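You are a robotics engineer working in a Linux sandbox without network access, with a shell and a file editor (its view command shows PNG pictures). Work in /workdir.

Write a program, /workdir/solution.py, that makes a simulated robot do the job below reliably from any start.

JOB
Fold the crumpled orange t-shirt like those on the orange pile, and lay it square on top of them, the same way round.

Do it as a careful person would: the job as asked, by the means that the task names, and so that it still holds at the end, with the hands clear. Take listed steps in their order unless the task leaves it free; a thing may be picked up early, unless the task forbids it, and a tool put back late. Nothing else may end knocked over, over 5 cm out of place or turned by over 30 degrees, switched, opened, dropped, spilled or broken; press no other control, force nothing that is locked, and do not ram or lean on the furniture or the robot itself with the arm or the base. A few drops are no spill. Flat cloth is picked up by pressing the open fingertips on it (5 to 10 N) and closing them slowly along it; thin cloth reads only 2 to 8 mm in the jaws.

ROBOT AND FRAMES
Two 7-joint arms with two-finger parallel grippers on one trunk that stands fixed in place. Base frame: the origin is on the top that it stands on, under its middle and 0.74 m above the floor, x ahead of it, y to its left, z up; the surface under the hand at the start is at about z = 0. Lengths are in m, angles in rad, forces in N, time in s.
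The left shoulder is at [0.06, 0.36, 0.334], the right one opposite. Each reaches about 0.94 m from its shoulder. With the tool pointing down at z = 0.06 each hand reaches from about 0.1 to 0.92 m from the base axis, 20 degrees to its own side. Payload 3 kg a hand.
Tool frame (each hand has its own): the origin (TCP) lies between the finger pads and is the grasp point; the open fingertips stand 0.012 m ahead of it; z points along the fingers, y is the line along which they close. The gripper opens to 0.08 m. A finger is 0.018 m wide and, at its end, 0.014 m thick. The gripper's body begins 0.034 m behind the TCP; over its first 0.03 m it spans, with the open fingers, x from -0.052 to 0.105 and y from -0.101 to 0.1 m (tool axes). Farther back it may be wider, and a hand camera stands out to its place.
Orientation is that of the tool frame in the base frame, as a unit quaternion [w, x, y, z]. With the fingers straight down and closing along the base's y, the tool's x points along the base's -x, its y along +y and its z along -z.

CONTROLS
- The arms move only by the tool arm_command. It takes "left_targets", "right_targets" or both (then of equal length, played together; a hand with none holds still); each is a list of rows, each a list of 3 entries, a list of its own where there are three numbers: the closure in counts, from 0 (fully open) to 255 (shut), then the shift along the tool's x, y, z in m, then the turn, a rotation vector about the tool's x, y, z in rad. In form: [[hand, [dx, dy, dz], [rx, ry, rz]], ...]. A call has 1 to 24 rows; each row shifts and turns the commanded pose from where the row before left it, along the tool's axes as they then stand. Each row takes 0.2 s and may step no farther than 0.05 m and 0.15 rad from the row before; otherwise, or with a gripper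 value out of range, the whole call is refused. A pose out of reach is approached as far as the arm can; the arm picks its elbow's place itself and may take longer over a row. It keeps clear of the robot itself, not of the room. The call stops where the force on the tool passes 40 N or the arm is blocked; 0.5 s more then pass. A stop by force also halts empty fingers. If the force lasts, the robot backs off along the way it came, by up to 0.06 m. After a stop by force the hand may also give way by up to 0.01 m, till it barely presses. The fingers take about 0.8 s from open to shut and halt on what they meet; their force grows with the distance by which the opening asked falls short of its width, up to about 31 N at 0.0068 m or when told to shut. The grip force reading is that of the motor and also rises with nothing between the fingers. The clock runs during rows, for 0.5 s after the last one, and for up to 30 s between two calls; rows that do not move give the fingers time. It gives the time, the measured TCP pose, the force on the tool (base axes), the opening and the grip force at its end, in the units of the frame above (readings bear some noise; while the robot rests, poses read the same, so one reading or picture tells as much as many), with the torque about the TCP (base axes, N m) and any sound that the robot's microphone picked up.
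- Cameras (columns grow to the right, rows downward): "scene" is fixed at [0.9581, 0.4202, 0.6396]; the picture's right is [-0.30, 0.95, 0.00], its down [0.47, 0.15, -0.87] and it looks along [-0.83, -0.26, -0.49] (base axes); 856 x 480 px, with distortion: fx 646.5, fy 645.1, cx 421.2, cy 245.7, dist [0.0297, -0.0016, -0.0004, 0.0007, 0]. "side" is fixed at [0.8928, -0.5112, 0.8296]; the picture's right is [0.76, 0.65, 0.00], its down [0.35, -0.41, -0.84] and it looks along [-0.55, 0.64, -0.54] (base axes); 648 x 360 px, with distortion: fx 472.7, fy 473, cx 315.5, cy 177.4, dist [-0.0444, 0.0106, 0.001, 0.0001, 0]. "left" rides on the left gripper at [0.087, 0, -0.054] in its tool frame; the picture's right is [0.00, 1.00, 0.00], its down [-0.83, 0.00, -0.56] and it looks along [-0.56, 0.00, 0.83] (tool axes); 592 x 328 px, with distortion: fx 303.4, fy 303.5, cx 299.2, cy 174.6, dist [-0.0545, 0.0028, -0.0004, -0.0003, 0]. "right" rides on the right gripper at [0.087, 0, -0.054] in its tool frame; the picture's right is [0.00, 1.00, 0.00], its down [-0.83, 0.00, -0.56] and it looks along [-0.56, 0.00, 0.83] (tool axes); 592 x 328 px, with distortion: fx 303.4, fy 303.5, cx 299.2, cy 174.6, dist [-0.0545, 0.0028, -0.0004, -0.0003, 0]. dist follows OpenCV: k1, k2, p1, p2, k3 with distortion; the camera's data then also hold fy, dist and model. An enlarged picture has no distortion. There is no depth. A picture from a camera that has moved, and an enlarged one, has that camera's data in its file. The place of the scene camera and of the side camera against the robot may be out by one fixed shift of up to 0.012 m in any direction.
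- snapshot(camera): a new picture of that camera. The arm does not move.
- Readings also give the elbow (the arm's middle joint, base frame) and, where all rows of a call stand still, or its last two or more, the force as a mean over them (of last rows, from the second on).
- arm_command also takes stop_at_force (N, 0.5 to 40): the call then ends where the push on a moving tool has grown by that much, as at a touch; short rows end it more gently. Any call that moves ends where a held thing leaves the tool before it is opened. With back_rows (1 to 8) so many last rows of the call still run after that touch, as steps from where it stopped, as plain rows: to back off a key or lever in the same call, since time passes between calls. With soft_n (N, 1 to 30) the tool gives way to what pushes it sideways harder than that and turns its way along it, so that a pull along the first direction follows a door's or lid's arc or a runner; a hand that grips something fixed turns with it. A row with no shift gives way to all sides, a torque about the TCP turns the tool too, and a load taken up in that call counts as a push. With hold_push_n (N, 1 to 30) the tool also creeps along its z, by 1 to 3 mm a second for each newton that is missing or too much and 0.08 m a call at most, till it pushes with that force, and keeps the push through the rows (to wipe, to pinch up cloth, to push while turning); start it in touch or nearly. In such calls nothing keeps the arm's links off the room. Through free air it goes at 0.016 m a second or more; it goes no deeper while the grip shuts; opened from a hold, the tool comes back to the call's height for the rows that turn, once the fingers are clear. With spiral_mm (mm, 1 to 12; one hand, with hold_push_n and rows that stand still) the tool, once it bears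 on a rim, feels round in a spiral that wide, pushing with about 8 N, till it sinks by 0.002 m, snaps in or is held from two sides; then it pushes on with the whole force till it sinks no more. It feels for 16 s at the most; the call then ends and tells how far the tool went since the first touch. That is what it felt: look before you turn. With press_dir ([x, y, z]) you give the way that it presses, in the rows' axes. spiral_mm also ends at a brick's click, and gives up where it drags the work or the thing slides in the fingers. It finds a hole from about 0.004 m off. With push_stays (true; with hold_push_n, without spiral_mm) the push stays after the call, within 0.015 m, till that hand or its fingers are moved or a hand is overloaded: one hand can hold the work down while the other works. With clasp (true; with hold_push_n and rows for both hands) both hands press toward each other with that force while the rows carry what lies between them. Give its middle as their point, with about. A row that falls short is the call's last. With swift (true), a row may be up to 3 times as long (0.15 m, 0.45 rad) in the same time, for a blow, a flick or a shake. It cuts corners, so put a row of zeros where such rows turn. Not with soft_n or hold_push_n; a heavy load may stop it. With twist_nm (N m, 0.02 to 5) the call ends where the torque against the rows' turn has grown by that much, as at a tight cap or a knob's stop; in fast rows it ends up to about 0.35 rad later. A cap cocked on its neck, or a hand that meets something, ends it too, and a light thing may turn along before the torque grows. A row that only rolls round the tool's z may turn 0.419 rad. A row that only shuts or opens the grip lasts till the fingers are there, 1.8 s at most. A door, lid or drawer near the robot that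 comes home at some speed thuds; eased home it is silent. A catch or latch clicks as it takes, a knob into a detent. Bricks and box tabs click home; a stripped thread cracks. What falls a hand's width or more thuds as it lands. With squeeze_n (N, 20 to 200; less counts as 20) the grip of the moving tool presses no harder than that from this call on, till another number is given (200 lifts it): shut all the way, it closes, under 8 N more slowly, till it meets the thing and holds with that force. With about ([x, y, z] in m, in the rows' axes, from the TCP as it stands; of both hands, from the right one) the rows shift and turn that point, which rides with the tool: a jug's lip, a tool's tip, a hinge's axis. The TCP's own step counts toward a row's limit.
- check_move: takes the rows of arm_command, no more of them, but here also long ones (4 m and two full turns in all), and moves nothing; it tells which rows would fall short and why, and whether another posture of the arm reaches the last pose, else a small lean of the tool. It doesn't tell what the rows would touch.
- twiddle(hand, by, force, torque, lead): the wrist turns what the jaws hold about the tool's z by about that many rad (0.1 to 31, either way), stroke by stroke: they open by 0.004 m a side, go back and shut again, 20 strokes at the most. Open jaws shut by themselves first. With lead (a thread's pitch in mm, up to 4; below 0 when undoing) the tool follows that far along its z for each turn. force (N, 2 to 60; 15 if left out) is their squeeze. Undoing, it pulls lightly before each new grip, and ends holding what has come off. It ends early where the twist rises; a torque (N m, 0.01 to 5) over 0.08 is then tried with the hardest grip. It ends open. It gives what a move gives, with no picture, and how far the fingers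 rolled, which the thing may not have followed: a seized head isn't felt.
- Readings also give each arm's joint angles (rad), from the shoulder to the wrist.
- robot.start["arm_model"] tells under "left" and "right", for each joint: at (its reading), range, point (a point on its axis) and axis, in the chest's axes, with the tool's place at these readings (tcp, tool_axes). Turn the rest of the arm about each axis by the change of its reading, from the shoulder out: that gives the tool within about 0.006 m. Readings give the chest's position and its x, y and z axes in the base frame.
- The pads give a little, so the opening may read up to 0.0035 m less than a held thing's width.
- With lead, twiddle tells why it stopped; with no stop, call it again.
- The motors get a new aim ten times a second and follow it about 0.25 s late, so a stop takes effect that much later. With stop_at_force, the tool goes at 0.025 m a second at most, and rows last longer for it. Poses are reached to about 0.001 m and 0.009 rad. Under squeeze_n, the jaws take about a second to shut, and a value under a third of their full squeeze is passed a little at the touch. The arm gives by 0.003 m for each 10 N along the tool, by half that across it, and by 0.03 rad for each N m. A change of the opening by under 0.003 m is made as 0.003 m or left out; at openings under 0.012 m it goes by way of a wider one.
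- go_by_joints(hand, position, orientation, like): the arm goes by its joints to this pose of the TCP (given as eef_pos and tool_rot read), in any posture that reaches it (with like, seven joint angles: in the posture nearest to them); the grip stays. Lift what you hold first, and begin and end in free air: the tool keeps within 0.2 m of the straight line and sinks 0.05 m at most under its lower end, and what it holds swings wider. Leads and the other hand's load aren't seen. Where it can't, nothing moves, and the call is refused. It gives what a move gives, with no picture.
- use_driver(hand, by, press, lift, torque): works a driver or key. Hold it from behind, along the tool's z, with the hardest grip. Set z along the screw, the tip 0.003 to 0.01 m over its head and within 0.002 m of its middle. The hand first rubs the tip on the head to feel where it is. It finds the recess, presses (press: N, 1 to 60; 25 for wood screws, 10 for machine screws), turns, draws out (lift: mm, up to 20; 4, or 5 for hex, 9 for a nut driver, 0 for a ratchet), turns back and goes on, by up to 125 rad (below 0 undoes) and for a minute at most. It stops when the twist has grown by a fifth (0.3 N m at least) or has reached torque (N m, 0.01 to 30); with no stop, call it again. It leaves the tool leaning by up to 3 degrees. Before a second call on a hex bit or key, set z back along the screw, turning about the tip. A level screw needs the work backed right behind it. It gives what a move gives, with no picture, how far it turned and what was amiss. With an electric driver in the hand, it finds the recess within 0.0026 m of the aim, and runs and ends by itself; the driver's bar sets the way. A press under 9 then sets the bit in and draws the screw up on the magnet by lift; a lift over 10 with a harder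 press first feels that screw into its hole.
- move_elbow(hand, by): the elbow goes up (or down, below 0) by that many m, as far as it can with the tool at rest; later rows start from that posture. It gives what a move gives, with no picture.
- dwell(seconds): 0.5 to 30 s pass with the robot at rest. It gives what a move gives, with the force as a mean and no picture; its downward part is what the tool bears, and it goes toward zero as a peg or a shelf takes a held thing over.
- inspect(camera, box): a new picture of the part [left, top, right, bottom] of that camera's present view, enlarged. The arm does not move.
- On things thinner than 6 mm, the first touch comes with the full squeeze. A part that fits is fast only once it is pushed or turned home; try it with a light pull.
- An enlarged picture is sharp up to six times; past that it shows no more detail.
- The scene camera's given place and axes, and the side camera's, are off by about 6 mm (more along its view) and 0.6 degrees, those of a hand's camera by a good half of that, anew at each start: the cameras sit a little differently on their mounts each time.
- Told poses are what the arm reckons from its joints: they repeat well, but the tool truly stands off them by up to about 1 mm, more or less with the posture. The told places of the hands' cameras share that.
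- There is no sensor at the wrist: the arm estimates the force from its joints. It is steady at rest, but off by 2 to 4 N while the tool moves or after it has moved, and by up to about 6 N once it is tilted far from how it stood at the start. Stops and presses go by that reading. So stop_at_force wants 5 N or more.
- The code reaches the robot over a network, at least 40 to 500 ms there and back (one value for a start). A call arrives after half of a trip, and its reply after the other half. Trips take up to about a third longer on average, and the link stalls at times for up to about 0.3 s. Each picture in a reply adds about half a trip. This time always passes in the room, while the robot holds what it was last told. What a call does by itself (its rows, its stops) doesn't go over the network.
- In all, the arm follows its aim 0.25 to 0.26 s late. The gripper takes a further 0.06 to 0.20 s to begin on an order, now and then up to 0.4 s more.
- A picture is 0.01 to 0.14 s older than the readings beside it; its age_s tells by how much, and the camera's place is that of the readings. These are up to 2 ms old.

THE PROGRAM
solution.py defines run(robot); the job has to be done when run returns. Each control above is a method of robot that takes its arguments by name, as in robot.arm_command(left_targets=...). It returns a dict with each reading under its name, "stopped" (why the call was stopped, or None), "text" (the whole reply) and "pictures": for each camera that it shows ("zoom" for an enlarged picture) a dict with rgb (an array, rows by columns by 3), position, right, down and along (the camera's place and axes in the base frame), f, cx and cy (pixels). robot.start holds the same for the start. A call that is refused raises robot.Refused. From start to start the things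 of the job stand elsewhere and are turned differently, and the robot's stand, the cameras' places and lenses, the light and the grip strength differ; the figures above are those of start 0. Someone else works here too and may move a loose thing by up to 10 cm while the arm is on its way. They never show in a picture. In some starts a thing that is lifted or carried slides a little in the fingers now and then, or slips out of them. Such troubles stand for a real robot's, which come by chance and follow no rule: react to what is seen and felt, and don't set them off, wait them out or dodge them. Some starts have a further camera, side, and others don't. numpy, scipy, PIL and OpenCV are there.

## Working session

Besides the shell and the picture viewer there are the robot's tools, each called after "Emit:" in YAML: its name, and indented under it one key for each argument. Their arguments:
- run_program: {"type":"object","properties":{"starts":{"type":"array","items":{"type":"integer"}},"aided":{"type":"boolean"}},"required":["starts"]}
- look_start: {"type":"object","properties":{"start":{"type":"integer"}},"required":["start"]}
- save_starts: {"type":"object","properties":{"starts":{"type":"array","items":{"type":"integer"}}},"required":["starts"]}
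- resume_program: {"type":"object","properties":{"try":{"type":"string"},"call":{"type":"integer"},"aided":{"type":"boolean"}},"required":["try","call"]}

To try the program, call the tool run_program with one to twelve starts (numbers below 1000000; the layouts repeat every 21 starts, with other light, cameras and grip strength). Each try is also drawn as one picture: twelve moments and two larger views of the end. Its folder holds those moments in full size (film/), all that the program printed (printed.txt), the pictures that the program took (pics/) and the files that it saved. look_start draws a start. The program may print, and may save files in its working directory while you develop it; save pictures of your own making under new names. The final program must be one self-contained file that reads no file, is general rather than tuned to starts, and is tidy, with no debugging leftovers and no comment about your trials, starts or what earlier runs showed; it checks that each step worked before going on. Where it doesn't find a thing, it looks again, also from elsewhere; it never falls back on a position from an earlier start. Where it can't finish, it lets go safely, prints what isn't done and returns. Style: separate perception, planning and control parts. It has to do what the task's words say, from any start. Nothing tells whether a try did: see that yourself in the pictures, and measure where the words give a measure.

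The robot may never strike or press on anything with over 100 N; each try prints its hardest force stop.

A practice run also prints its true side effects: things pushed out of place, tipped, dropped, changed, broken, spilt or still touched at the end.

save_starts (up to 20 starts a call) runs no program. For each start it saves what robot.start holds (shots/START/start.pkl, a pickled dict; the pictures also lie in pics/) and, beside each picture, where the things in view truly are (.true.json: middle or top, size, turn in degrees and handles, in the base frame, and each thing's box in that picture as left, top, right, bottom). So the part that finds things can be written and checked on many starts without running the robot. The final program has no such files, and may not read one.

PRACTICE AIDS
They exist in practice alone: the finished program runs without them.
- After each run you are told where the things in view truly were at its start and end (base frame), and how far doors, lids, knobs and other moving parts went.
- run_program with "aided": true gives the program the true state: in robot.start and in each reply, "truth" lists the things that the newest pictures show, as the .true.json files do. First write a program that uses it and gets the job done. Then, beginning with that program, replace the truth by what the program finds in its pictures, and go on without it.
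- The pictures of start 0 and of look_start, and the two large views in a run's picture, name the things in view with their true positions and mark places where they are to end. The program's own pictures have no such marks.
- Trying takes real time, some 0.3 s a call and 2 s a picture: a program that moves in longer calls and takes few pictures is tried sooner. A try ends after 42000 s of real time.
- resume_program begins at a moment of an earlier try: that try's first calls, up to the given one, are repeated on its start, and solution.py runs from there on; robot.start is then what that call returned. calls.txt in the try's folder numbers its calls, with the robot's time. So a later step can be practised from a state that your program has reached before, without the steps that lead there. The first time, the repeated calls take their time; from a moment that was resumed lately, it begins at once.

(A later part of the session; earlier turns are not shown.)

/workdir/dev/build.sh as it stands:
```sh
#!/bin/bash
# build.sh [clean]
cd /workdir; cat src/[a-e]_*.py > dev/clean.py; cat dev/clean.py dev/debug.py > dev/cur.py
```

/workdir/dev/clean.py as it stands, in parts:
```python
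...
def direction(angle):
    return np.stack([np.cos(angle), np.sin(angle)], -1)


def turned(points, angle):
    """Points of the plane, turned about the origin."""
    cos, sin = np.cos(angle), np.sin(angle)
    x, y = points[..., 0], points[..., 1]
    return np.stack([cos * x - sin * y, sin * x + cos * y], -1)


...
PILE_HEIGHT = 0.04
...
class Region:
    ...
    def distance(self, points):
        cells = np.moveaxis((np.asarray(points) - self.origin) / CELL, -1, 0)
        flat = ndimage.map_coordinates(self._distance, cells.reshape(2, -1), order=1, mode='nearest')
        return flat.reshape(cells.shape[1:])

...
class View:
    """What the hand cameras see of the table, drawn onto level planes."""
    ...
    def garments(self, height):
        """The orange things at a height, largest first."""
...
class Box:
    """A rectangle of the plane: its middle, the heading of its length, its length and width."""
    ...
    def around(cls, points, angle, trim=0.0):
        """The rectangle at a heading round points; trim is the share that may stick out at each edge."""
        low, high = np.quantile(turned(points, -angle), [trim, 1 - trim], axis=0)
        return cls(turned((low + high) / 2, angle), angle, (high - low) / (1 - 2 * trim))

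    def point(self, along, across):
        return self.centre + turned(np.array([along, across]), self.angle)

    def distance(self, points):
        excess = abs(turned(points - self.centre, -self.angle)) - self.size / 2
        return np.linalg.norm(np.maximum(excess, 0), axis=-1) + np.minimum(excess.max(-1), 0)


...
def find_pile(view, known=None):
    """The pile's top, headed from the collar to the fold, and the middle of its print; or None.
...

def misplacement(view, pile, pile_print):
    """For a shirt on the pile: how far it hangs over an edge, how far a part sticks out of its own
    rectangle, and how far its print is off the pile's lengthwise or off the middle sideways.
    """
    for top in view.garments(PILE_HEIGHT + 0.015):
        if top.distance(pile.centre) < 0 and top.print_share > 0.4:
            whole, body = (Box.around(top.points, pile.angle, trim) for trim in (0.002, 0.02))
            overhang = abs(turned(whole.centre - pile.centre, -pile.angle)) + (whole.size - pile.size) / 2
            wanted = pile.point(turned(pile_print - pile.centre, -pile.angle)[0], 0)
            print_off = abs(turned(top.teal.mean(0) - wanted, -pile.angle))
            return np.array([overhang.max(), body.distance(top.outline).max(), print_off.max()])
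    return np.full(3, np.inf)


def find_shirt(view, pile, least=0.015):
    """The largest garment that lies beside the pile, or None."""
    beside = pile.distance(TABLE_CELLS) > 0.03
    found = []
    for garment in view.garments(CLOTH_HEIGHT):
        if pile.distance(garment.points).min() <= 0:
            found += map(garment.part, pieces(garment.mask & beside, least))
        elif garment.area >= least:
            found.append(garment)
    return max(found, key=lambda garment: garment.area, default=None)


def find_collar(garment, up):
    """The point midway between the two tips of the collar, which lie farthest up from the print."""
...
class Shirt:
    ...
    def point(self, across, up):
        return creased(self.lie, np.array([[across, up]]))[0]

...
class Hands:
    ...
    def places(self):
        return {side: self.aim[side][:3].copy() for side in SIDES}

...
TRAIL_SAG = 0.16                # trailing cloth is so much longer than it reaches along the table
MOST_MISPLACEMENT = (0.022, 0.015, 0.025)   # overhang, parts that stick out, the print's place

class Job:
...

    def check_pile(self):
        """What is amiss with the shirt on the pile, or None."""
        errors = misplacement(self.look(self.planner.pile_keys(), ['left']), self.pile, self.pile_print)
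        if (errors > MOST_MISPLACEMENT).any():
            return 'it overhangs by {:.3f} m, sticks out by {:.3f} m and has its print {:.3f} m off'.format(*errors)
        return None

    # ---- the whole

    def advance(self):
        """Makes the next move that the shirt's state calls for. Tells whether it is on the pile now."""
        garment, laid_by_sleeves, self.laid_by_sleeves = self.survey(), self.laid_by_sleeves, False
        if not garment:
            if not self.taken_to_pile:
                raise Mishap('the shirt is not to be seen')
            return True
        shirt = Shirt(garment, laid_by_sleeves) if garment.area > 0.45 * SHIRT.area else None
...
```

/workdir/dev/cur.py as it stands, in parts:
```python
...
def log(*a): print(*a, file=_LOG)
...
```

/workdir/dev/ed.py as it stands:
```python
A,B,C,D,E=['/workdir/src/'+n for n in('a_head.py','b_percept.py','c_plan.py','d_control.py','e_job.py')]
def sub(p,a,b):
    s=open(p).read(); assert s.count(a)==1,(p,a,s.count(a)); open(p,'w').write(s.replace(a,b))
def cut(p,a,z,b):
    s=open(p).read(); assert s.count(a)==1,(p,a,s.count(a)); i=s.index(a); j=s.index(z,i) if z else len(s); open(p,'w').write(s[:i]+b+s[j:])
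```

View /workdir/pics/o.png

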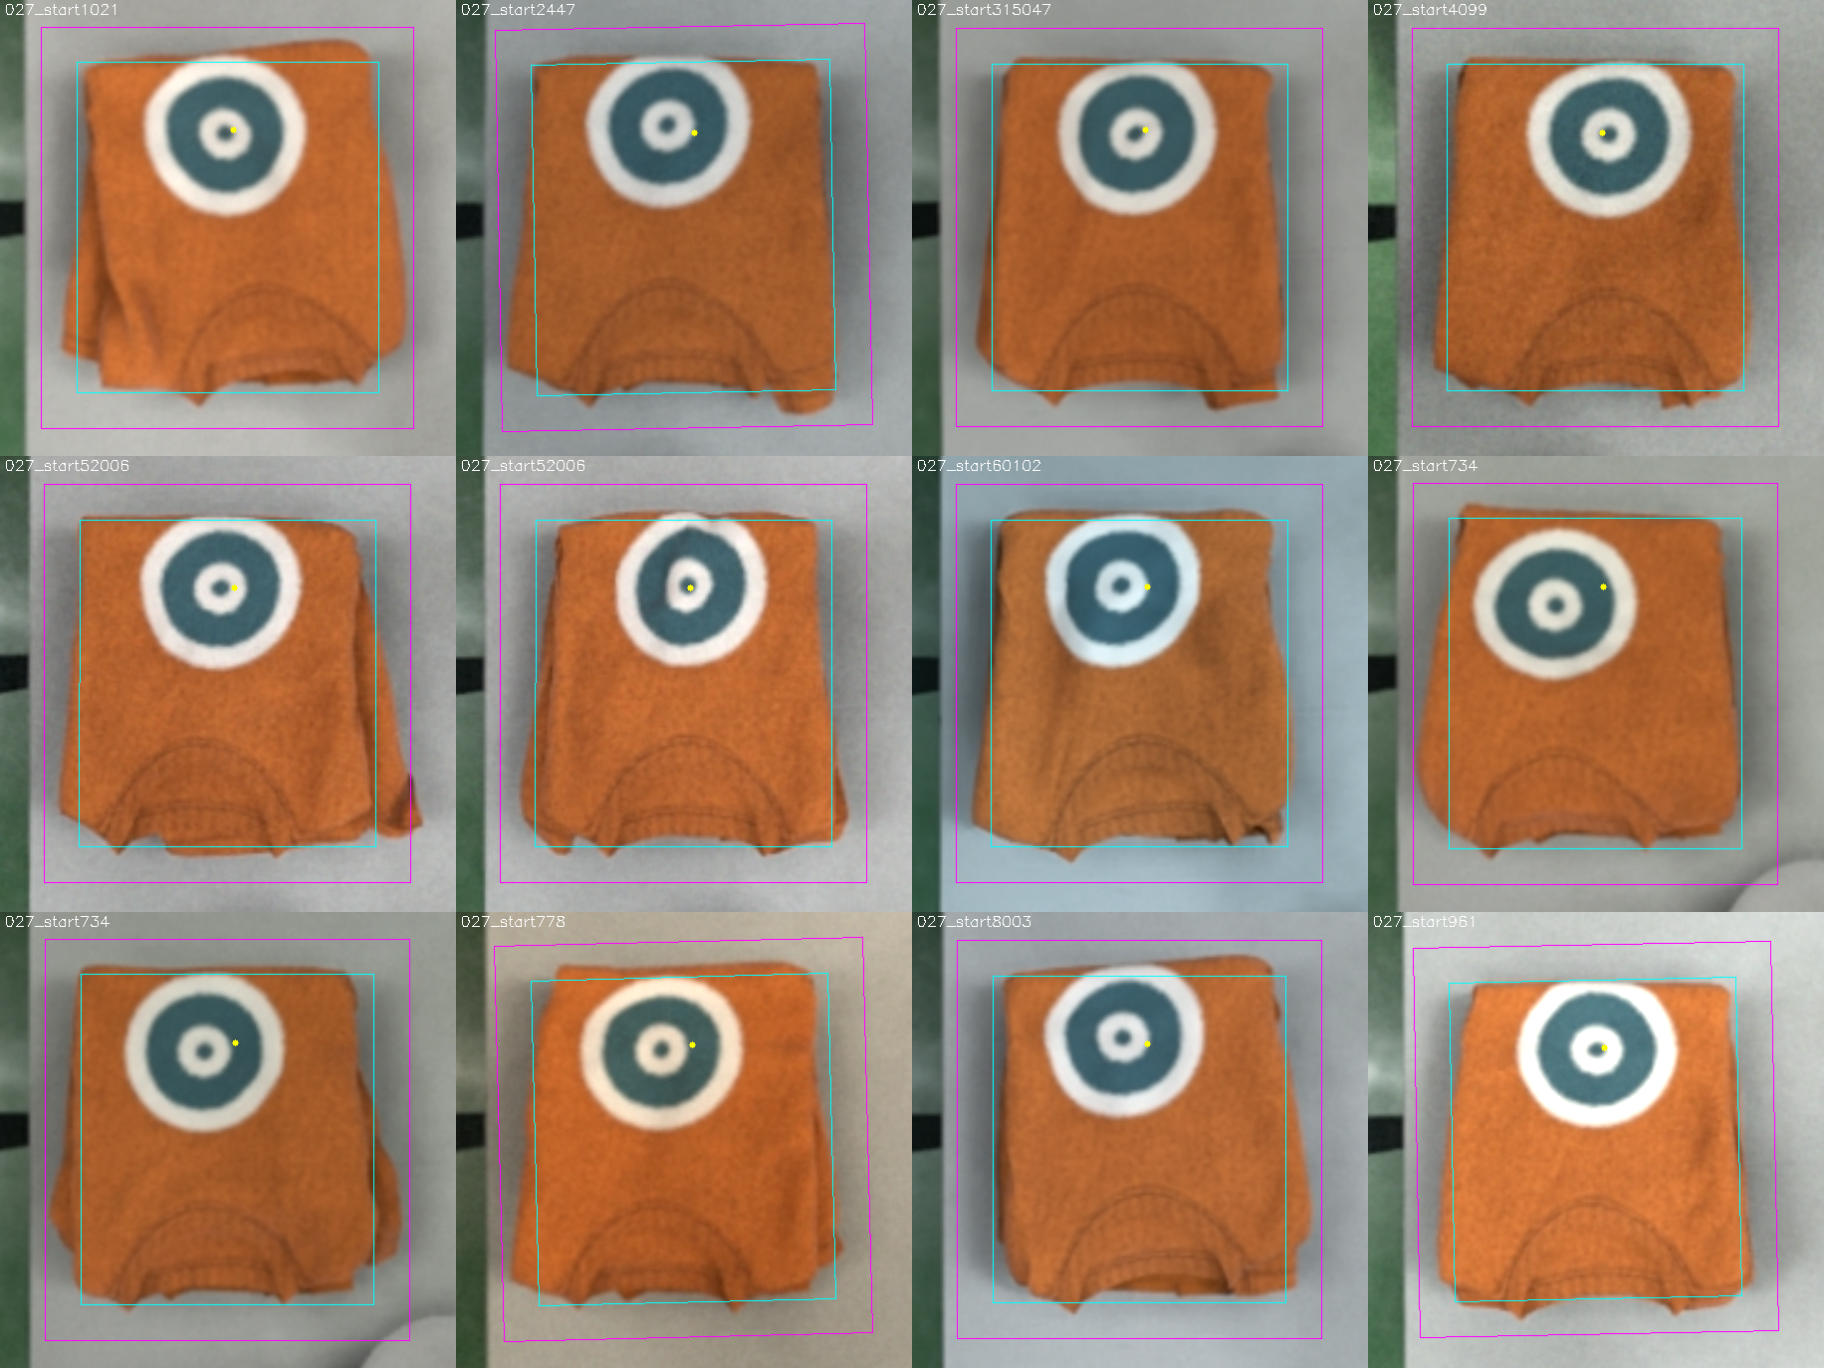

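View /workdir/runs/027_start1021/film.png

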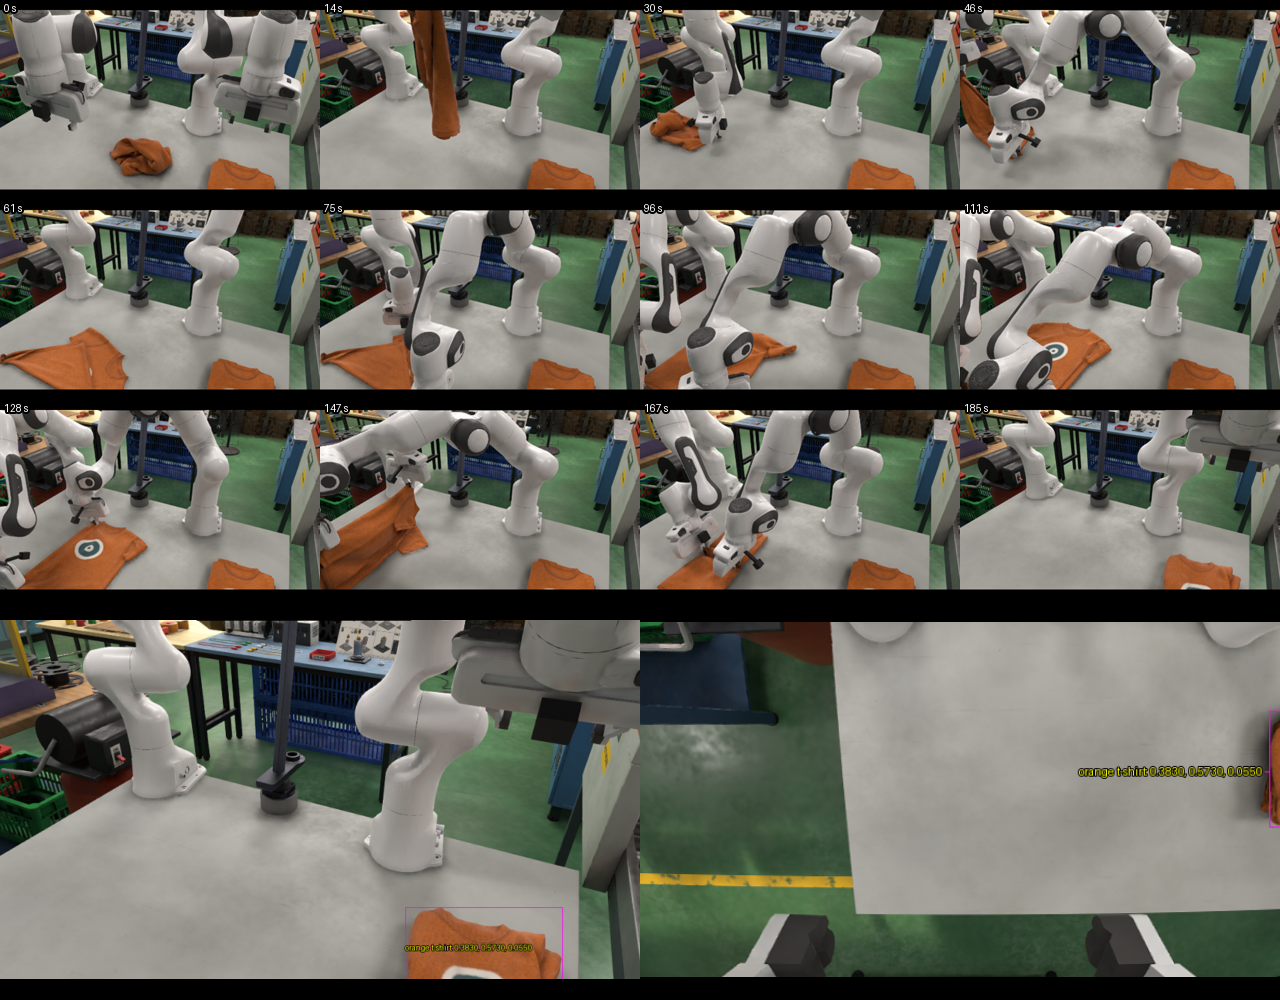

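View /workdir/runs/027_start734/film.png

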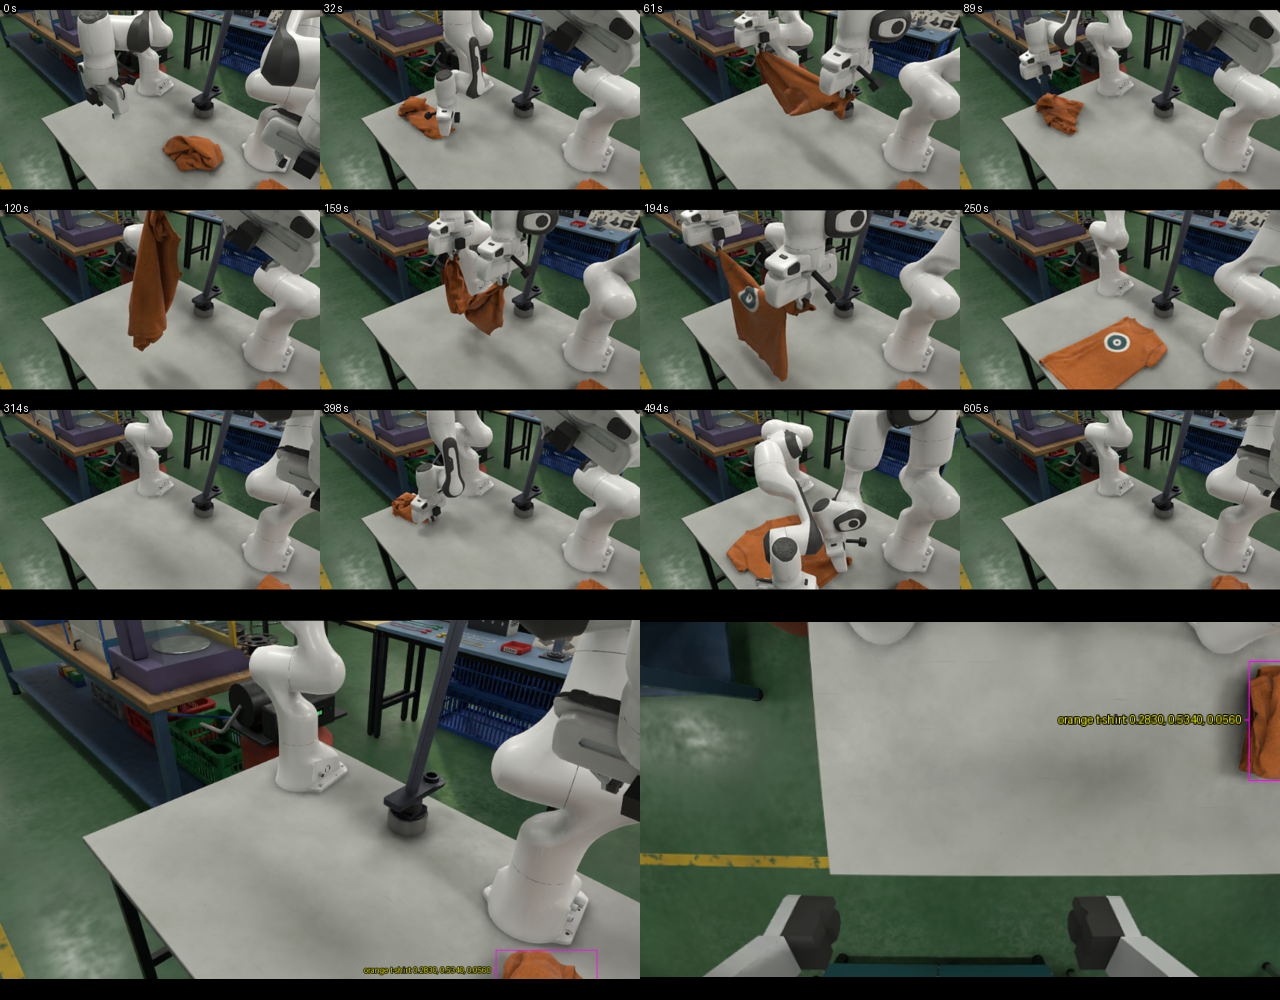

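```bash
cd /workdir; cat > dev/co.py <<'EOF'
import sys; sys.path.insert(0,'/workdir/dev')
from tp import *
TRUE={'2447':(.339,.336),'1021':(.545,.573),'734':(.544,.534),'60102':(.523,.534),'778':(.5,.485),'315047':(.483,.482),'4099':(.321,.328),'8003':(.574,.572),'52006':(.377,.376),'961':(.379,.378)}
for d in sys.argv[1:]:
    tops=[c for c in map(load,sorted(glob.glob(d+'/pics/*_left.png'))) if c['along'][2]<-.99 and abs(c['position'][2]-.59)<.05]
    if len(tops)<2: continue
    b=find_pile(View([tops[0]]))[0]; v=View([tops[-1]])
    t=TRUE.get(d.split('start')[1]) if '027' in d else None
    if os.path.exists(d+'/log.txt'):
        n=re.findall(r"'neck': \[([^]]*)\]",open(d+'/log.txt').read())
        if n: t=(float(n[-1].split(',')[1]),None)
    for top in v.garments(PILE_HEIGHT+.015):
        if top.distance(b.centre)<0 and len(top.teal):
            body=Box.around(top.points,b.angle,.02); c=find_collar(top,-direction(b.angle))
            print(d[5:].ljust(16),'collar y %.3f true %s | off body %.3f off pile %.3f'%(c[1],t,turned(c-body.centre,-b.angle)[1],turned(c-b.centre,-b.angle)[1]),'err %.3f'%(c[1]-t[0]) if t else '',flush=True)
EOF
timeout 300 python3 dev/co.py runs/027_* runs/02[2-4]_*; grep "_send" runs/024_start47/log.txt | sed -E 's/.* t=([0-9.]+) real=([0-9]+).*/\1 \2/' | tail -40 | awk 'NR%8==0'
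```

```text
027_start1021    collar y 0.543 true (0.545, 0.573) | off body -0.028 off pile -0.035 err -0.002
027_start2447    collar y 0.313 true (0.339, 0.336) | off body -0.024 off pile -0.016 err -0.026
027_start315047  collar y 0.484 true (0.483, 0.482) | off body -0.003 off pile 0.002 err 0.001
027_start4099    collar y 0.323 true (0.321, 0.328) | off body -0.010 off pile -0.007 err 0.002
027_start52006   collar y 0.379 true (0.377, 0.376) | off body -0.001 off pile -0.001 err 0.002
027_start60102   collar y 0.523 true (0.523, 0.534) | off body -0.011 off pile -0.007 err -0.000
027_start734     collar y 0.540 true (0.544, 0.534) | off body 0.013 off pile 0.015 err -0.004
027_start778     collar y 0.502 true (0.5, 0.485) | off body 0.015 off pile 0.023 err 0.002
027_start8003    collar y 0.566 true (0.574, 0.572) | off body -0.000 off pile -0.007 err -0.008
027_start961     collar y 0.374 true (0.379, 0.378) | off body -0.001 off pile 0.000 err -0.005
022_start25      collar y 0.321 true (-0.103, None) | off body -0.005 off pile -0.007 err 0.424
022_start28      collar y 0.474 true (0.481, None) | off body -0.002 off pile -0.001 err -0.007
022_start30      collar y 0.393 true (-0.279, None) | off body 0.007 off pile 0.014 err 0.672
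022_start33      collar y 0.427 true (0.426, None) | off body -0.005 off pile -0.001 err 0.001
022_start36      collar y 0.388 true (-0.233, None) | off body 0.008 off pile 0.009 err 0.621
022_start38      collar y 0.383 true (-0.033, None) | off body 0.001 off pile 0.003 err 0.416
023_start17005   collar y 0.395 true None | off body 0.008 off pile 0.016 
023_start218     collar y 0.458 true None | off body -0.015 off pile -0.017 
023_start333     collar y 0.373 true None | off body -0.009 off pile -0.004 
023_start4529    collar y 0.481 true None | off body 0.005 off pile 0.006 
023_start506     collar y 0.578 true None | off body 0.014 off pile 0.004 
023_start90025   collar y 0.394 true None | off body 0.007 off pile 0.016 
024_start42      collar y 0.531 true (0.534, None) | off body 0.008 off pile 0.007 err -0.003
024_start43      collar y 0.487 true (0.491, None) | off body 0.005 off pile 0.011 err -0.004
024_start47      collar y 0.473 true (0.477, None) | off body -0.007 off pile -0.004 err -0.004
024_start76      collar y 0.575 true (0.574, None) | off body -0.007 off pile -0.007 err 0.001
024_start83      collar y 0.517 true (0.524, None) | off body -0.003 off pile -0.008 err -0.007
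409.7 8859
438.7 9378
474.8 9701
510.1 10222
538.6 10766
```

```bash
cd /workdir; cat > /tmp/e.py <<'EOF'
from ed import *
cut(B,'def misplacement(view, pile, pile_print):','def find_shirt','''def misplacement(view, pile, pile_print):
    """For a shirt on the pile: how far it hangs over an edge, differs in size and sticks out of its own
    rectangle, and how far its print and its collar are off their places. None if no print shows there.
    """
    for top in view.garments(PILE_HEIGHT + 0.015):
        if top.distance(pile.centre) < 0 and top.print_share > 0.4:
            whole, body = (Box.around(top.points, pile.angle, trim) for trim in (0.002, 0.02))
            overhang = abs(turned(whole.centre - pile.centre, -pile.angle)) + (whole.size - pile.size) / 2
            wanted = pile.point(turned(pile_print - pile.centre, -pile.angle)[0], 0)
            collar = find_collar(top, -direction(pile.angle))
            return {'edge': overhang.max(),
                    'size': abs(whole.size - pile.size).max(),
                    'outline': body.distance(top.outline).max(),
                    'print': abs(turned(top.teal.mean(0) - wanted, -pile.angle)).max(),
                    'collar': abs(turned(collar - body.centre, -pile.angle)[1])}
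    return None


''')
cut(E,"MOST_MISPLACEMENT = (","\n","TOLERANCES = {'edge': 0.022, 'size': 0.025, 'outline': 0.015, 'print': 0.025, 'collar': 0.025}")
cut(E,'''        if (errors > MOST_MISPLACEMENT).any():''','''
    # ---- the whole''','''        if errors is None:
            return 'its print does not show on top of the pile'
        return ', '.join(f'its {name} is {error:.3f} m off' for name, error in errors.items()
                         if error > TOLERANCES[name]) or None
''')
EOF
PYTHONPATH=dev python3 /tmp/e.py && dev/build.sh && awk 'length>120{print "long",FNR}' dev/clean.py; diff dev/solution_027.py dev/clean.py
cat > dev/ck.py <<'EOF'
"""runs the built Job.check_pile on saved pictures of packets"""
import sys,glob,importlib.util; sys.path.insert(0,'/workdir/dev')
import numpy as np, tp
spec=importlib.util.spec_from_file_location('S','/workdir/dev/clean.py'); S=importlib.util.module_from_spec(spec); sys.modules['S']=S; spec.loader.exec_module(S)
for d in sys.argv[1:]:
    tops=[c for c in map(tp.load,sorted(glob.glob(d+'/pics/*_left.png'))) if c['along'][2]<-.99 and abs(c['position'][2]-.59)<.05]
    pile=None
    for c in tops:
        v=S.View([c]); r=S.find_pile(v)
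        if pile is None: pile=r; continue
        if r and abs(r[0].size-pile[0].size).max()<.003 and abs(r[0].centre-pile[0].centre).max()<.002 and abs(r[1]-pile[1]).max()<.002: continue
        job=S.Job.__new__(S.Job); job.pile,job.pile_print=pile; job.look=lambda *a:v
        job.planner=type('P',(),{'pile_keys':lambda s:None})()
        print(d[5:].ljust(16),{k:round(float(x),3) for k,x in S.misplacement(v,*pile).items()},'->',job.check_pile(),flush=True)
job.pile=S.Box(np.array([.6,0.]),0.,pile[0].size); print('nothing there ->',job.check_pile())
EOF
timeout 400 python3 dev/ck.py runs/027_* runs/02[2-4]_*
```

```text
294,295c294,295
<     """For a shirt on the pile: how far it hangs over an edge, how far a part sticks out of its own
<     rectangle, and how far its print is off the pile's lengthwise or off the middle sideways.
---
>     """For a shirt on the pile: how far it hangs over an edge, differs in size and sticks out of its own
>     rectangle, and how far its print and its collar are off their places. None if no print shows there.
302,304c302,308
<             print_off = abs(turned(top.teal.mean(0) - wanted, -pile.angle))
<             return np.array([overhang.max(), body.distance(top.outline).max(), print_off.max()])
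<     return np.full(3, np.inf)
---
>             collar = find_collar(top, -direction(pile.angle))
>             return {'edge': overhang.max(),
>                     'size': abs(whole.size - pile.size).max(),
>                     'outline': body.distance(top.outline).max(),
>                     'print': abs(turned(top.teal.mean(0) - wanted, -pile.angle)).max(),
>                     'collar': abs(turned(collar - body.centre, -pile.angle)[1])}
>     return None
1231c1235
< MOST_MISPLACEMENT = (0.022, 0.015, 0.025)   # overhang, parts that stick out, the print's place
---
> TOLERANCES = {'edge': 0.022, 'size': 0.025, 'outline': 0.015, 'print': 0.025, 'collar': 0.025}
1465,1467c1469,1472
<         if (errors > MOST_MISPLACEMENT).any():
<             return 'it overhangs by {:.3f} m, sticks out by {:.3f} m and has its print {:.3f} m off'.format(*errors)
<         return None
---
>         if errors is None:
>             return 'its print does not show on top of the pile'
>         return ', '.join(f'its {name} is {error:.3f} m off' for name, error in errors.items()
>                          if error > TOLERANCES[name]) or None
027_start1021    {'edge': 0.016, 'size': 0.023, 'outline': 0.012, 'print': 0.003, 'collar': 0.028} -> its collar is 0.028 m off
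027_start2447    {'edge': 0.019, 'size': 0.017, 'outline': 0.014, 'print': 0.01, 'collar': 0.024} -> None
027_start315047  {'edge': 0.008, 'size': 0.013, 'outline': 0.011, 'print': 0.002, 'collar': 0.003} -> None
027_start4099    {'edge': 0.006, 'size': 0.009, 'outline': 0.009, 'print': 0.009, 'collar': 0.01} -> None
027_start52006   {'edge': 0.026, 'size': 0.039, 'outline': 0.017, 'print': 0.005, 'collar': 0.025} -> its edge is 0.026 m off, its size is 0.039 m off, its outline is 0.017 m off, its collar is 0.025 m off
027_start52006   {'edge': 0.006, 'size': 0.013, 'outline': 0.01, 'print': 0.005, 'collar': 0.001} -> None
027_start60102   {'edge': 0.01, 'size': 0.013, 'outline': 0.011, 'print': 0.013, 'collar': 0.011} -> None
027_start734     {'edge': 0.02, 'size': 0.017, 'outline': 0.011, 'print': 0.028, 'collar': 0.007} -> its print is 0.028 m off
027_start734     {'edge': 0.018, 'size': 0.035, 'outline': 0.012, 'print': 0.017, 'collar': 0.013} -> its size is 0.035 m off
027_start778     {'edge': 0.015, 'size': 0.016, 'outline': 0.011, 'print': 0.015, 'collar': 0.015} -> None
027_start8003    {'edge': 0.014, 'size': 0.011, 'outline': 0.011, 'print': 0.011, 'collar': 0.0} -> None
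027_start961     {'edge': 0.009, 'size': 0.013, 'outline': 0.007, 'print': 0.002, 'collar': 0.001} -> None
022_start25      {'edge': 0.004, 'size': 0.005, 'outline': 0.009, 'print': 0.009, 'collar': 0.005} -> None
022_start28      {'edge': 0.01, 'size': 0.018, 'outline': 0.012, 'print': 0.007, 'collar': 0.002} -> None
022_start30      {'edge': 0.016, 'size': 0.018, 'outline': 0.008, 'print': 0.014, 'collar': 0.007} -> None
022_start33      {'edge': 0.017, 'size': 0.025, 'outline': 0.01, 'print': 0.005, 'collar': 0.005} -> None
022_start36      {'edge': 0.01, 'size': 0.021, 'outline': 0.012, 'print': 0.009, 'collar': 0.008} -> None
022_start38      {'edge': 0.008, 'size': 0.012, 'outline': 0.009, 'print': 0.006, 'collar': 0.001} -> None
023_start17005   {'edge': 0.016, 'size': 0.013, 'outline': 0.008, 'print': 0.008, 'collar': 0.008} -> None
023_start218     {'edge': 0.016, 'size': 0.029, 'outline': 0.012, 'print': 0.006, 'collar': 0.015} -> its size is 0.029 m off
023_start333     {'edge': 0.025, 'size': 0.028, 'outline': 0.014, 'print': 0.012, 'collar': 0.019} -> its edge is 0.025 m off, its size is 0.028 m off
023_start333     {'edge': 0.017, 'size': 0.024, 'outline': 0.01, 'print': 0.012, 'collar': 0.009} -> None
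023_start4529    {'edge': 0.006, 'size': 0.007, 'outline': 0.01, 'print': 0.01, 'collar': 0.005} -> None
023_start506     {'edge': 0.019, 'size': 0.02, 'outline': 0.01, 'print': 0.01, 'collar': 0.014} -> None
023_start90025   {'edge': 0.016, 'size': 0.015, 'outline': 0.008, 'print': 0.007, 'collar': 0.007} -> None
024_start42      {'edge': 0.004, 'size': 0.009, 'outline': 0.01, 'print': 0.01, 'collar': 0.007} -> None
024_start42      {'edge': 0.006, 'size': 0.011, 'outline': 0.009, 'print': 0.009, 'collar': 0.008} -> None
024_start43      {'edge': 0.018, 'size': 0.035, 'outline': 0.021, 'print': 0.015, 'collar': 0.006} -> its size is 0.035 m off, its outline is 0.021 m off
024_start43      {'edge': 0.018, 'size': 0.037, 'outline': 0.02, 'print': 0.015, 'collar': 0.005} -> its size is 0.037 m off, its outline is 0.020 m off
024_start47      {'edge': 0.007, 'size': 0.008, 'outline': 0.01, 'print': 0.003, 'collar': 0.006} -> None
024_start47      {'edge': 0.008, 'size': 0.008, 'outline': 0.01, 'print': 0.002, 'collar': 0.007} -> None
024_start76      {'edge': 0.012, 'size': 0.021, 'outline': 0.011, 'print': 0.011, 'collar': 0.006} -> None
024_start76      {'edge': 0.01, 'size': 0.019, 'outline': 0.011, 'print': 0.011, 'collar': 0.007} -> None
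024_start83      {'edge': 0.016, 'size': 0.014, 'outline': 0.012, 'print': 0.001, 'collar': 0.001} -> None
024_start83      {'edge': 0.016, 'size': 0.015, 'outline': 0.015, 'print': 0.002, 'collar': 0.003} -> None
nothing there -> its print does not show on top of the pile
```

```bash
cd /workdir && diff dev/solution_027.py solution.py && echo same_as_027; diff dev/solution_027.py dev/clean.py; wc -l dev/clean.py
```

```text
same_as_027
294,295c294,295
<     """For a shirt on the pile: how far it hangs over an edge, how far a part sticks out of its own
<     rectangle, and how far its print is off the pile's lengthwise or off the middle sideways.
---
>     """For a shirt on the pile: how far it hangs over an edge, differs in size and sticks out of its own
>     rectangle, and how far its print and its collar are off their places. None if no print shows there.
302,304c302,308
<             print_off = abs(turned(top.teal.mean(0) - wanted, -pile.angle))
<             return np.array([overhang.max(), body.distance(top.outline).max(), print_off.max()])
<     return np.full(3, np.inf)
---
>             collar = find_collar(top, -direction(pile.angle))
>             return {'edge': overhang.max(),
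>                     'size': abs(whole.size - pile.size).max(),
>                     'outline': body.distance(top.outline).max(),
>                     'print': abs(turned(top.teal.mean(0) - wanted, -pile.angle)).max(),
>                     'collar': abs(turned(collar - body.centre, -pile.angle)[1])}
>     return None
1231c1235
< MOST_MISPLACEMENT = (0.022, 0.015, 0.025)   # overhang, parts that stick out, the print's place
---
> TOLERANCES = {'edge': 0.022, 'size': 0.025, 'outline': 0.015, 'print': 0.025, 'collar': 0.025}
1465,1467c1469,1472
<         if (errors > MOST_MISPLACEMENT).any():
<             return 'it overhangs by {:.3f} m, sticks out by {:.3f} m and has its print {:.3f} m off'.format(*errors)
<         return None
---
>         if errors is None:
>             return 'its print does not show on top of the pile'
>         return ', '.join(f'its {name} is {error:.3f} m off' for name, error in errors.items()
>                          if error > TOLERANCES[name]) or None
1523 dev/clean.py
```

```bash
cd /workdir && cp dev/clean.py solution.py && python3 -c "import ast,importlib.util as u; s=u.spec_from_file_location('s','solution.py'); m=u.module_from_spec(s); s.loader.exec_module(m); print('import ok', m.run)" && grep -n "open(\|imwrite\|pickle\|truth\|np.save\|np.load" solution.py; sed -n 285,312p solution.py; sed -n 1225,1240p solution.py; sed -n 1450,1523p solution.py
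```

```text
import ok <function run at 0x7f535ee90fe0>
                continue
            box = Box.around(points, square_heading(points, heading(top.teal.mean(0) - points.mean(0))))
            shaped = (abs(box.size - [LENGTH / 2, 0.21]) < 0.04).all() and top.area > 0.8 * box.size.prod()
            if shaped and (not known or np.linalg.norm(box.centre - known.centre) < 0.14):
                return box, top.teal.mean(0)
    return None


def misplacement(view, pile, pile_print):
    """For a shirt on the pile: how far it hangs over an edge, differs in size and sticks out of its own
    rectangle, and how far its print and its collar are off their places. None if no print shows there.
    """
    for top in view.garments(PILE_HEIGHT + 0.015):
        if top.distance(pile.centre) < 0 and top.print_share > 0.4:
            whole, body = (Box.around(top.points, pile.angle, trim) for trim in (0.002, 0.02))
            overhang = abs(turned(whole.centre - pile.centre, -pile.angle)) + (whole.size - pile.size) / 2
            wanted = pile.point(turned(pile_print - pile.centre, -pile.angle)[0], 0)
            collar = find_collar(top, -direction(pile.angle))
            return {'edge': overhang.max(),
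                    'size': abs(whole.size - pile.size).max(),
                    'outline': body.distance(top.outline).max(),
                    'print': abs(turned(top.teal.mean(0) - wanted, -pile.angle)).max(),
                    'collar': abs(turned(collar - body.centre, -pile.angle)[1])}
    return None


def find_shirt(view, pile, least=0.015):
    """The largest garment that lies beside the pile, or None."""
    def pictures(self, sides):
        return [self.robot.snapshot(camera=side)['pictures'][side] for side in sides]


# ======================================================================== the job

FOLD_LINES = (0.100, 0.091)     # from the shirt's middle to a side's fold, at the hem and at the shoulder
STRIP = np.array([LENGTH - 0.025, 0.195])
FOLD_BELOW_COLLAR = 0.238
TRAIL_SAG = 0.16                # trailing cloth is so much longer than it reaches along the table
TOLERANCES = {'edge': 0.022, 'size': 0.025, 'outline': 0.015, 'print': 0.025, 'collar': 0.025}


class Job:
    MOST_MOVES = 60
    MOST_MISHAPS = 8            # one after the other
            self.note_pile(*pile)
        up = direction(strip.angle)
        middle = strip.centre + up * ((collar - strip.centre) @ up - FOLD_BELOW_COLLAR)
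        shoulder = self.hands.model.shoulders[1]
        far = self.planner.shortfall(shoulder, Planner.GRIP_OUT) > 0
        spots = {}
        for side in SIDES:
            inward, stretched = turned(up, SIGN[side] * np.pi / 2), far and side == 'right'
            out = min(Planner.GRIP_OUT + 0.012 * stretched, region.reach(middle, -inward, 0.03) - 0.014)
            spots[side] = Spot(middle - out * inward, inward, 0.003, OPEN, (0.4 if stretched else 0.2) * inward)
        short = self.planner.shortfall(shoulder, Planner.TAUT * np.linalg.norm(spots['right'].point - middle))
        concessions = (0, 0), (0.01, 0), (0, 0.006), (0.02, 0), (0.01, 0.012), (0.035, 0), (0.03, 0.025)
        routes = (self.planner.onto_pile(spots, middle, late, short + more) for late, more in concessions)
        self.taken_to_pile = True
        self.carry(self.first_fit(routes), force=10)

    def check_pile(self):
        """What is amiss with the shirt on the pile, or None."""
        errors = misplacement(self.look(self.planner.pile_keys(), ['left']), self.pile, self.pile_print)
        if errors is None:
            return 'its print does not show on top of the pile'
        return ', '.join(f'its {name} is {error:.3f} m off' for name, error in errors.items()
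                         if error > TOLERANCES[name]) or None

    # ---- the whole

    def advance(self):
        """Makes the next move that the shirt's state calls for. Tells whether it is on the pile now."""
        garment, laid_by_sleeves, self.laid_by_sleeves = self.survey(), self.laid_by_sleeves, False
        if not garment:
            if not self.taken_to_pile:
                raise Mishap('the shirt is not to be seen')
            return True
        shirt = Shirt(garment, laid_by_sleeves) if garment.area > 0.45 * SHIRT.area else None
        if shirt and not laid_by_sleeves and self.ready_to_fold(shirt):
            self.place(*self.tuck_sides(shirt))
            return True
        if not (shirt and self.lay_again(shirt)):
            self.untangle(garment)
        return False

    def let_go(self):
        try:
            self.recover()
            self.look(Planner.look_keys())
        except Mishap as mishap:
            print('The hands did not get back to rest:', mishap)

    def run(self):
        problem, mishaps = 'it does not come to lie flat', 0
        for _ in range(self.MOST_MOVES):
            try:
                self.recover()
                if self.advance():
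                    problem = self.check_pile()
                    if not problem:
                        print('The shirt lies folded on its pile.')
                        return
                    if self.hands.state['clock'] > self.LAST_RESTART:
                        break
                    print('Starting over:', problem)
                    self.fetch_from_pile()
                mishaps = 0
            except Mishap as mishap:
                problem, mishaps = mishap, mishaps + 1
                print('Setback:', mishap)
            if mishaps >= self.MOST_MISHAPS or self.hands.state['clock'] > self.LAST_MOVE:
                break
        self.let_go()
        print('Not done: the shirt does not lie neatly folded on its pile;', problem)


def run(robot):
    Job(robot).run()
```

```bash
cd /workdir && grep -n "def find_collar" -A 22 solution.py && timeout 400 python3 dev/runlocal.py 9 -f /workdir/solution.py -o /workdir/local/flat -k "dict(bendk=.006,layers=1,h=.014,flat=(.42,-.05,2.2,True))" 2>&1 | tail -15
```

```text
323:def find_collar(garment, up):
324-    """The point midway between the two tips of the collar, which lie farthest up from the print."""
325-    near = garment.teal.mean(0)
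326-    along, across = turned(garment.outline - near, -heading(up)).T
327-    middles = np.arange(-0.05, 0.05, CELL)
328-    tips = [np.max(along - 3 * abs(across - middles[:, None] - side * NECK_WIDTH / 2), axis=1) for side in (-1, 1)]
329-    height = ndimage.gaussian_filter1d(np.mean(tips, axis=0), 1.5)
330-    return near + turned(np.array([np.mean(tips, axis=0).max(), middles[height.argmax()]]), heading(up))
331-
332-
333-def unpack(lie):
334-    """A lie is the pattern's pose (x, y, turn), the line along which a part is turned over (angle,
335-    offset), and how that part lies off its mirror image (loss into the crease, slip along it, twist).
336-    """
337-    x, y, turn, angle, offset, loss, slip, twist = np.moveaxis(lie[..., None], -2, 0)
338-    normal = direction(angle)
339-    pivot = SHIRT.centre + normal * (offset - normal @ SHIRT.centre)[..., None]
340-    return np.stack([x, y], -1), turn, angle, pivot, np.stack([loss, slip], -1), twist
341-
342-
343-def creased(lie, points):
344-    """Where points of the pattern lie on the table."""
345-    origin, turn, angle, pivot, shift, twist = unpack(lie)
9 sim 205s busy 167s real 153s {'ok': False, 'edges': [151, -651, -47, -829], 'neck': [58, -735], 'top': 1.025, 'zmax': 0.042} warn 0 | RuntimeError: shirt lost or time up tate = self.robot.arm_command(**targets, **options)
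                 ~~~~~~~~~~~~~~~~~~~~~~^^^^^^^^^^^^^^^^^^^^^^
  File "/workdir/dev/mock.py", line 173, in arm_command
    s.begin(); stopped=None; short=False; F0={k:s.H[k]['F'].copy() for k in rows}
    ~~~~~~~^^
  File "/workdir/dev/mock.py", line 162, in begin
    if s.c.x[:,2].max()<-.3 or np.ptp(s.c.x[:,:3],axis=0).max()<.08 or s.t>400: raise RuntimeError('shirt lost or time up')
                                                                                ^^^^^^^^^^^^^^^^^^^^^^^^^^^^^^^^^^^^^^^^^^^
RuntimeError: shirt lost or time up
```

```bash
cd /workdir && cmp dev/clean.py solution.py && echo final_in_place; ls -t local/flat local/flat/* | head -20; grep -rh "Starting over\|Setback\|lies folded\|Not done" local/flat --include=*.txt --include=*.log | tail; timeout 200 python3 dev/ck.py 2>&1 | tail -40
```

```text
final_in_place
local/flat/9:
end.pkl
film.png
warn.txt
printed.txt
pics

local/flat:
9
20
11
2
3
0
13
12
5
4
1

Setback: the left hand holds no cloth
Setback: the left hand holds no cloth
Setback: the left hand holds no cloth
Setback: the left hand holds no cloth
Setback: the left hand holds no cloth
Not done: the shirt does not lie neatly folded on its pile; the left hand holds no cloth
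The shirt lies folded on its pile.
Starting over: its edge is 0.025 m off, its size is 0.044 m off
Setback: the trailing cloth is not to be seen
Setback: the right hand holds no cloth
Traceback (most recent call last):
  File "/workdir/dev/ck.py", line 15, in <module>
    job.pile=S.Box(np.array([.6,0.]),0.,pile[0].size); print('nothing there ->',job.check_pile())
                                        ^^^^
NameError: name 'pile' is not defined
```

```bash
cd /workdir && cat local/flat/9/printed.txt; echo ---; cat dev/ck.py; echo ---; ls; ls tries 2>/dev/null | tail -14
```

```text
Starting over: its edge is 0.025 m off, its size is 0.044 m off
Setback: the trailing cloth is not to be seen
Setback: the right hand holds no cloth
tate = self.robot.arm_command(**targets, **options)
                 ~~~~~~~~~~~~~~~~~~~~~~^^^^^^^^^^^^^^^^^^^^^^
  File "/workdir/dev/mock.py", line 173, in arm_command
    s.begin(); stopped=None; short=False; F0={k:s.H[k]['F'].copy() for k in rows}
    ~~~~~~~^^
  File "/workdir/dev/mock.py", line 162, in begin
    if s.c.x[:,2].max()<-.3 or np.ptp(s.c.x[:,:3],axis=0).max()<.08 or s.t>400: raise RuntimeError('shirt lost or time up')
                                                                                ^^^^^^^^^^^^^^^^^^^^^^^^^^^^^^^^^^^^^^^^^^^
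RuntimeError: shirt lost or time up

---
"""runs the built Job.check_pile on saved pictures of packets"""
import sys,glob,importlib.util; sys.path.insert(0,'/workdir/dev')
import numpy as np, tp
spec=importlib.util.spec_from_file_location('S','/workdir/dev/clean.py'); S=importlib.util.module_from_spec(spec); sys.modules['S']=S; spec.loader.exec_module(S)
for d in sys.argv[1:]:
    tops=[c for c in map(tp.load,sorted(glob.glob(d+'/pics/*_left.png'))) if c['along'][2]<-.99 and abs(c['position'][2]-.59)<.05]
    pile=None
    for c in tops:
        v=S.View([c]); r=S.find_pile(v)
        if pile is None: pile=r; continue
        if r and abs(r[0].size-pile[0].size).max()<.003 and abs(r[0].centre-pile[0].centre).max()<.002 and abs(r[1]-pile[1]).max()<.002: continue
        job=S.Job.__new__(S.Job); job.pile,job.pile_print=pile; job.look=lambda *a:v
        job.planner=type('P',(),{'pile_keys':lambda s:None})()
        print(d[5:].ljust(16),{k:round(float(x),3) for k,x in S.misplacement(v,*pile).items()},'->',job.check_pile(),flush=True)
job.pile=S.Box(np.array([.6,0.]),0.,pile[0].size); print('nothing there ->',job.check_pile())
---
dev
local
pics
runs
shots
solution.py
src
start0
```

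```bash
cd /workdir && ls runs | tail -14; timeout 400 python3 dev/ck.py $(ls -d runs/027*/ runs/027*/*/ 2>/dev/null | while read d; do [ -d "$d/pics" ] && echo ${d%/}; done) 2>&1 | tail -20
```

```text
025_start10
025_start5
025_start53
026_start53
027_start1021
027_start2447
027_start315047
027_start4099
027_start52006
027_start60102
027_start734
027_start778
027_start8003
027_start961
027_start1021    {'edge': 0.016, 'size': 0.023, 'outline': 0.012, 'print': 0.003, 'collar': 0.028} -> its collar is 0.028 m off
027_start2447    {'edge': 0.019, 'size': 0.017, 'outline': 0.014, 'print': 0.01, 'collar': 0.024} -> None
027_start315047  {'edge': 0.008, 'size': 0.013, 'outline': 0.011, 'print': 0.002, 'collar': 0.003} -> None
027_start4099    {'edge': 0.006, 'size': 0.009, 'outline': 0.009, 'print': 0.009, 'collar': 0.01} -> None
027_start52006   {'edge': 0.026, 'size': 0.039, 'outline': 0.017, 'print': 0.005, 'collar': 0.025} -> its edge is 0.026 m off, its size is 0.039 m off, its outline is 0.017 m off, its collar is 0.025 m off
027_start52006   {'edge': 0.006, 'size': 0.013, 'outline': 0.01, 'print': 0.005, 'collar': 0.001} -> None
027_start60102   {'edge': 0.01, 'size': 0.013, 'outline': 0.011, 'print': 0.013, 'collar': 0.011} -> None
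027_start734     {'edge': 0.02, 'size': 0.017, 'outline': 0.011, 'print': 0.028, 'collar': 0.007} -> its print is 0.028 m off
027_start734     {'edge': 0.018, 'size': 0.035, 'outline': 0.012, 'print': 0.017, 'collar': 0.013} -> its size is 0.035 m off
027_start778     {'edge': 0.015, 'size': 0.016, 'outline': 0.011, 'print': 0.015, 'collar': 0.015} -> None
027_start8003    {'edge': 0.014, 'size': 0.011, 'outline': 0.011, 'print': 0.011, 'collar': 0.0} -> None
027_start961     {'edge': 0.009, 'size': 0.013, 'outline': 0.007, 'print': 0.002, 'collar': 0.001} -> None
nothing there -> its print does not show on top of the pile
```

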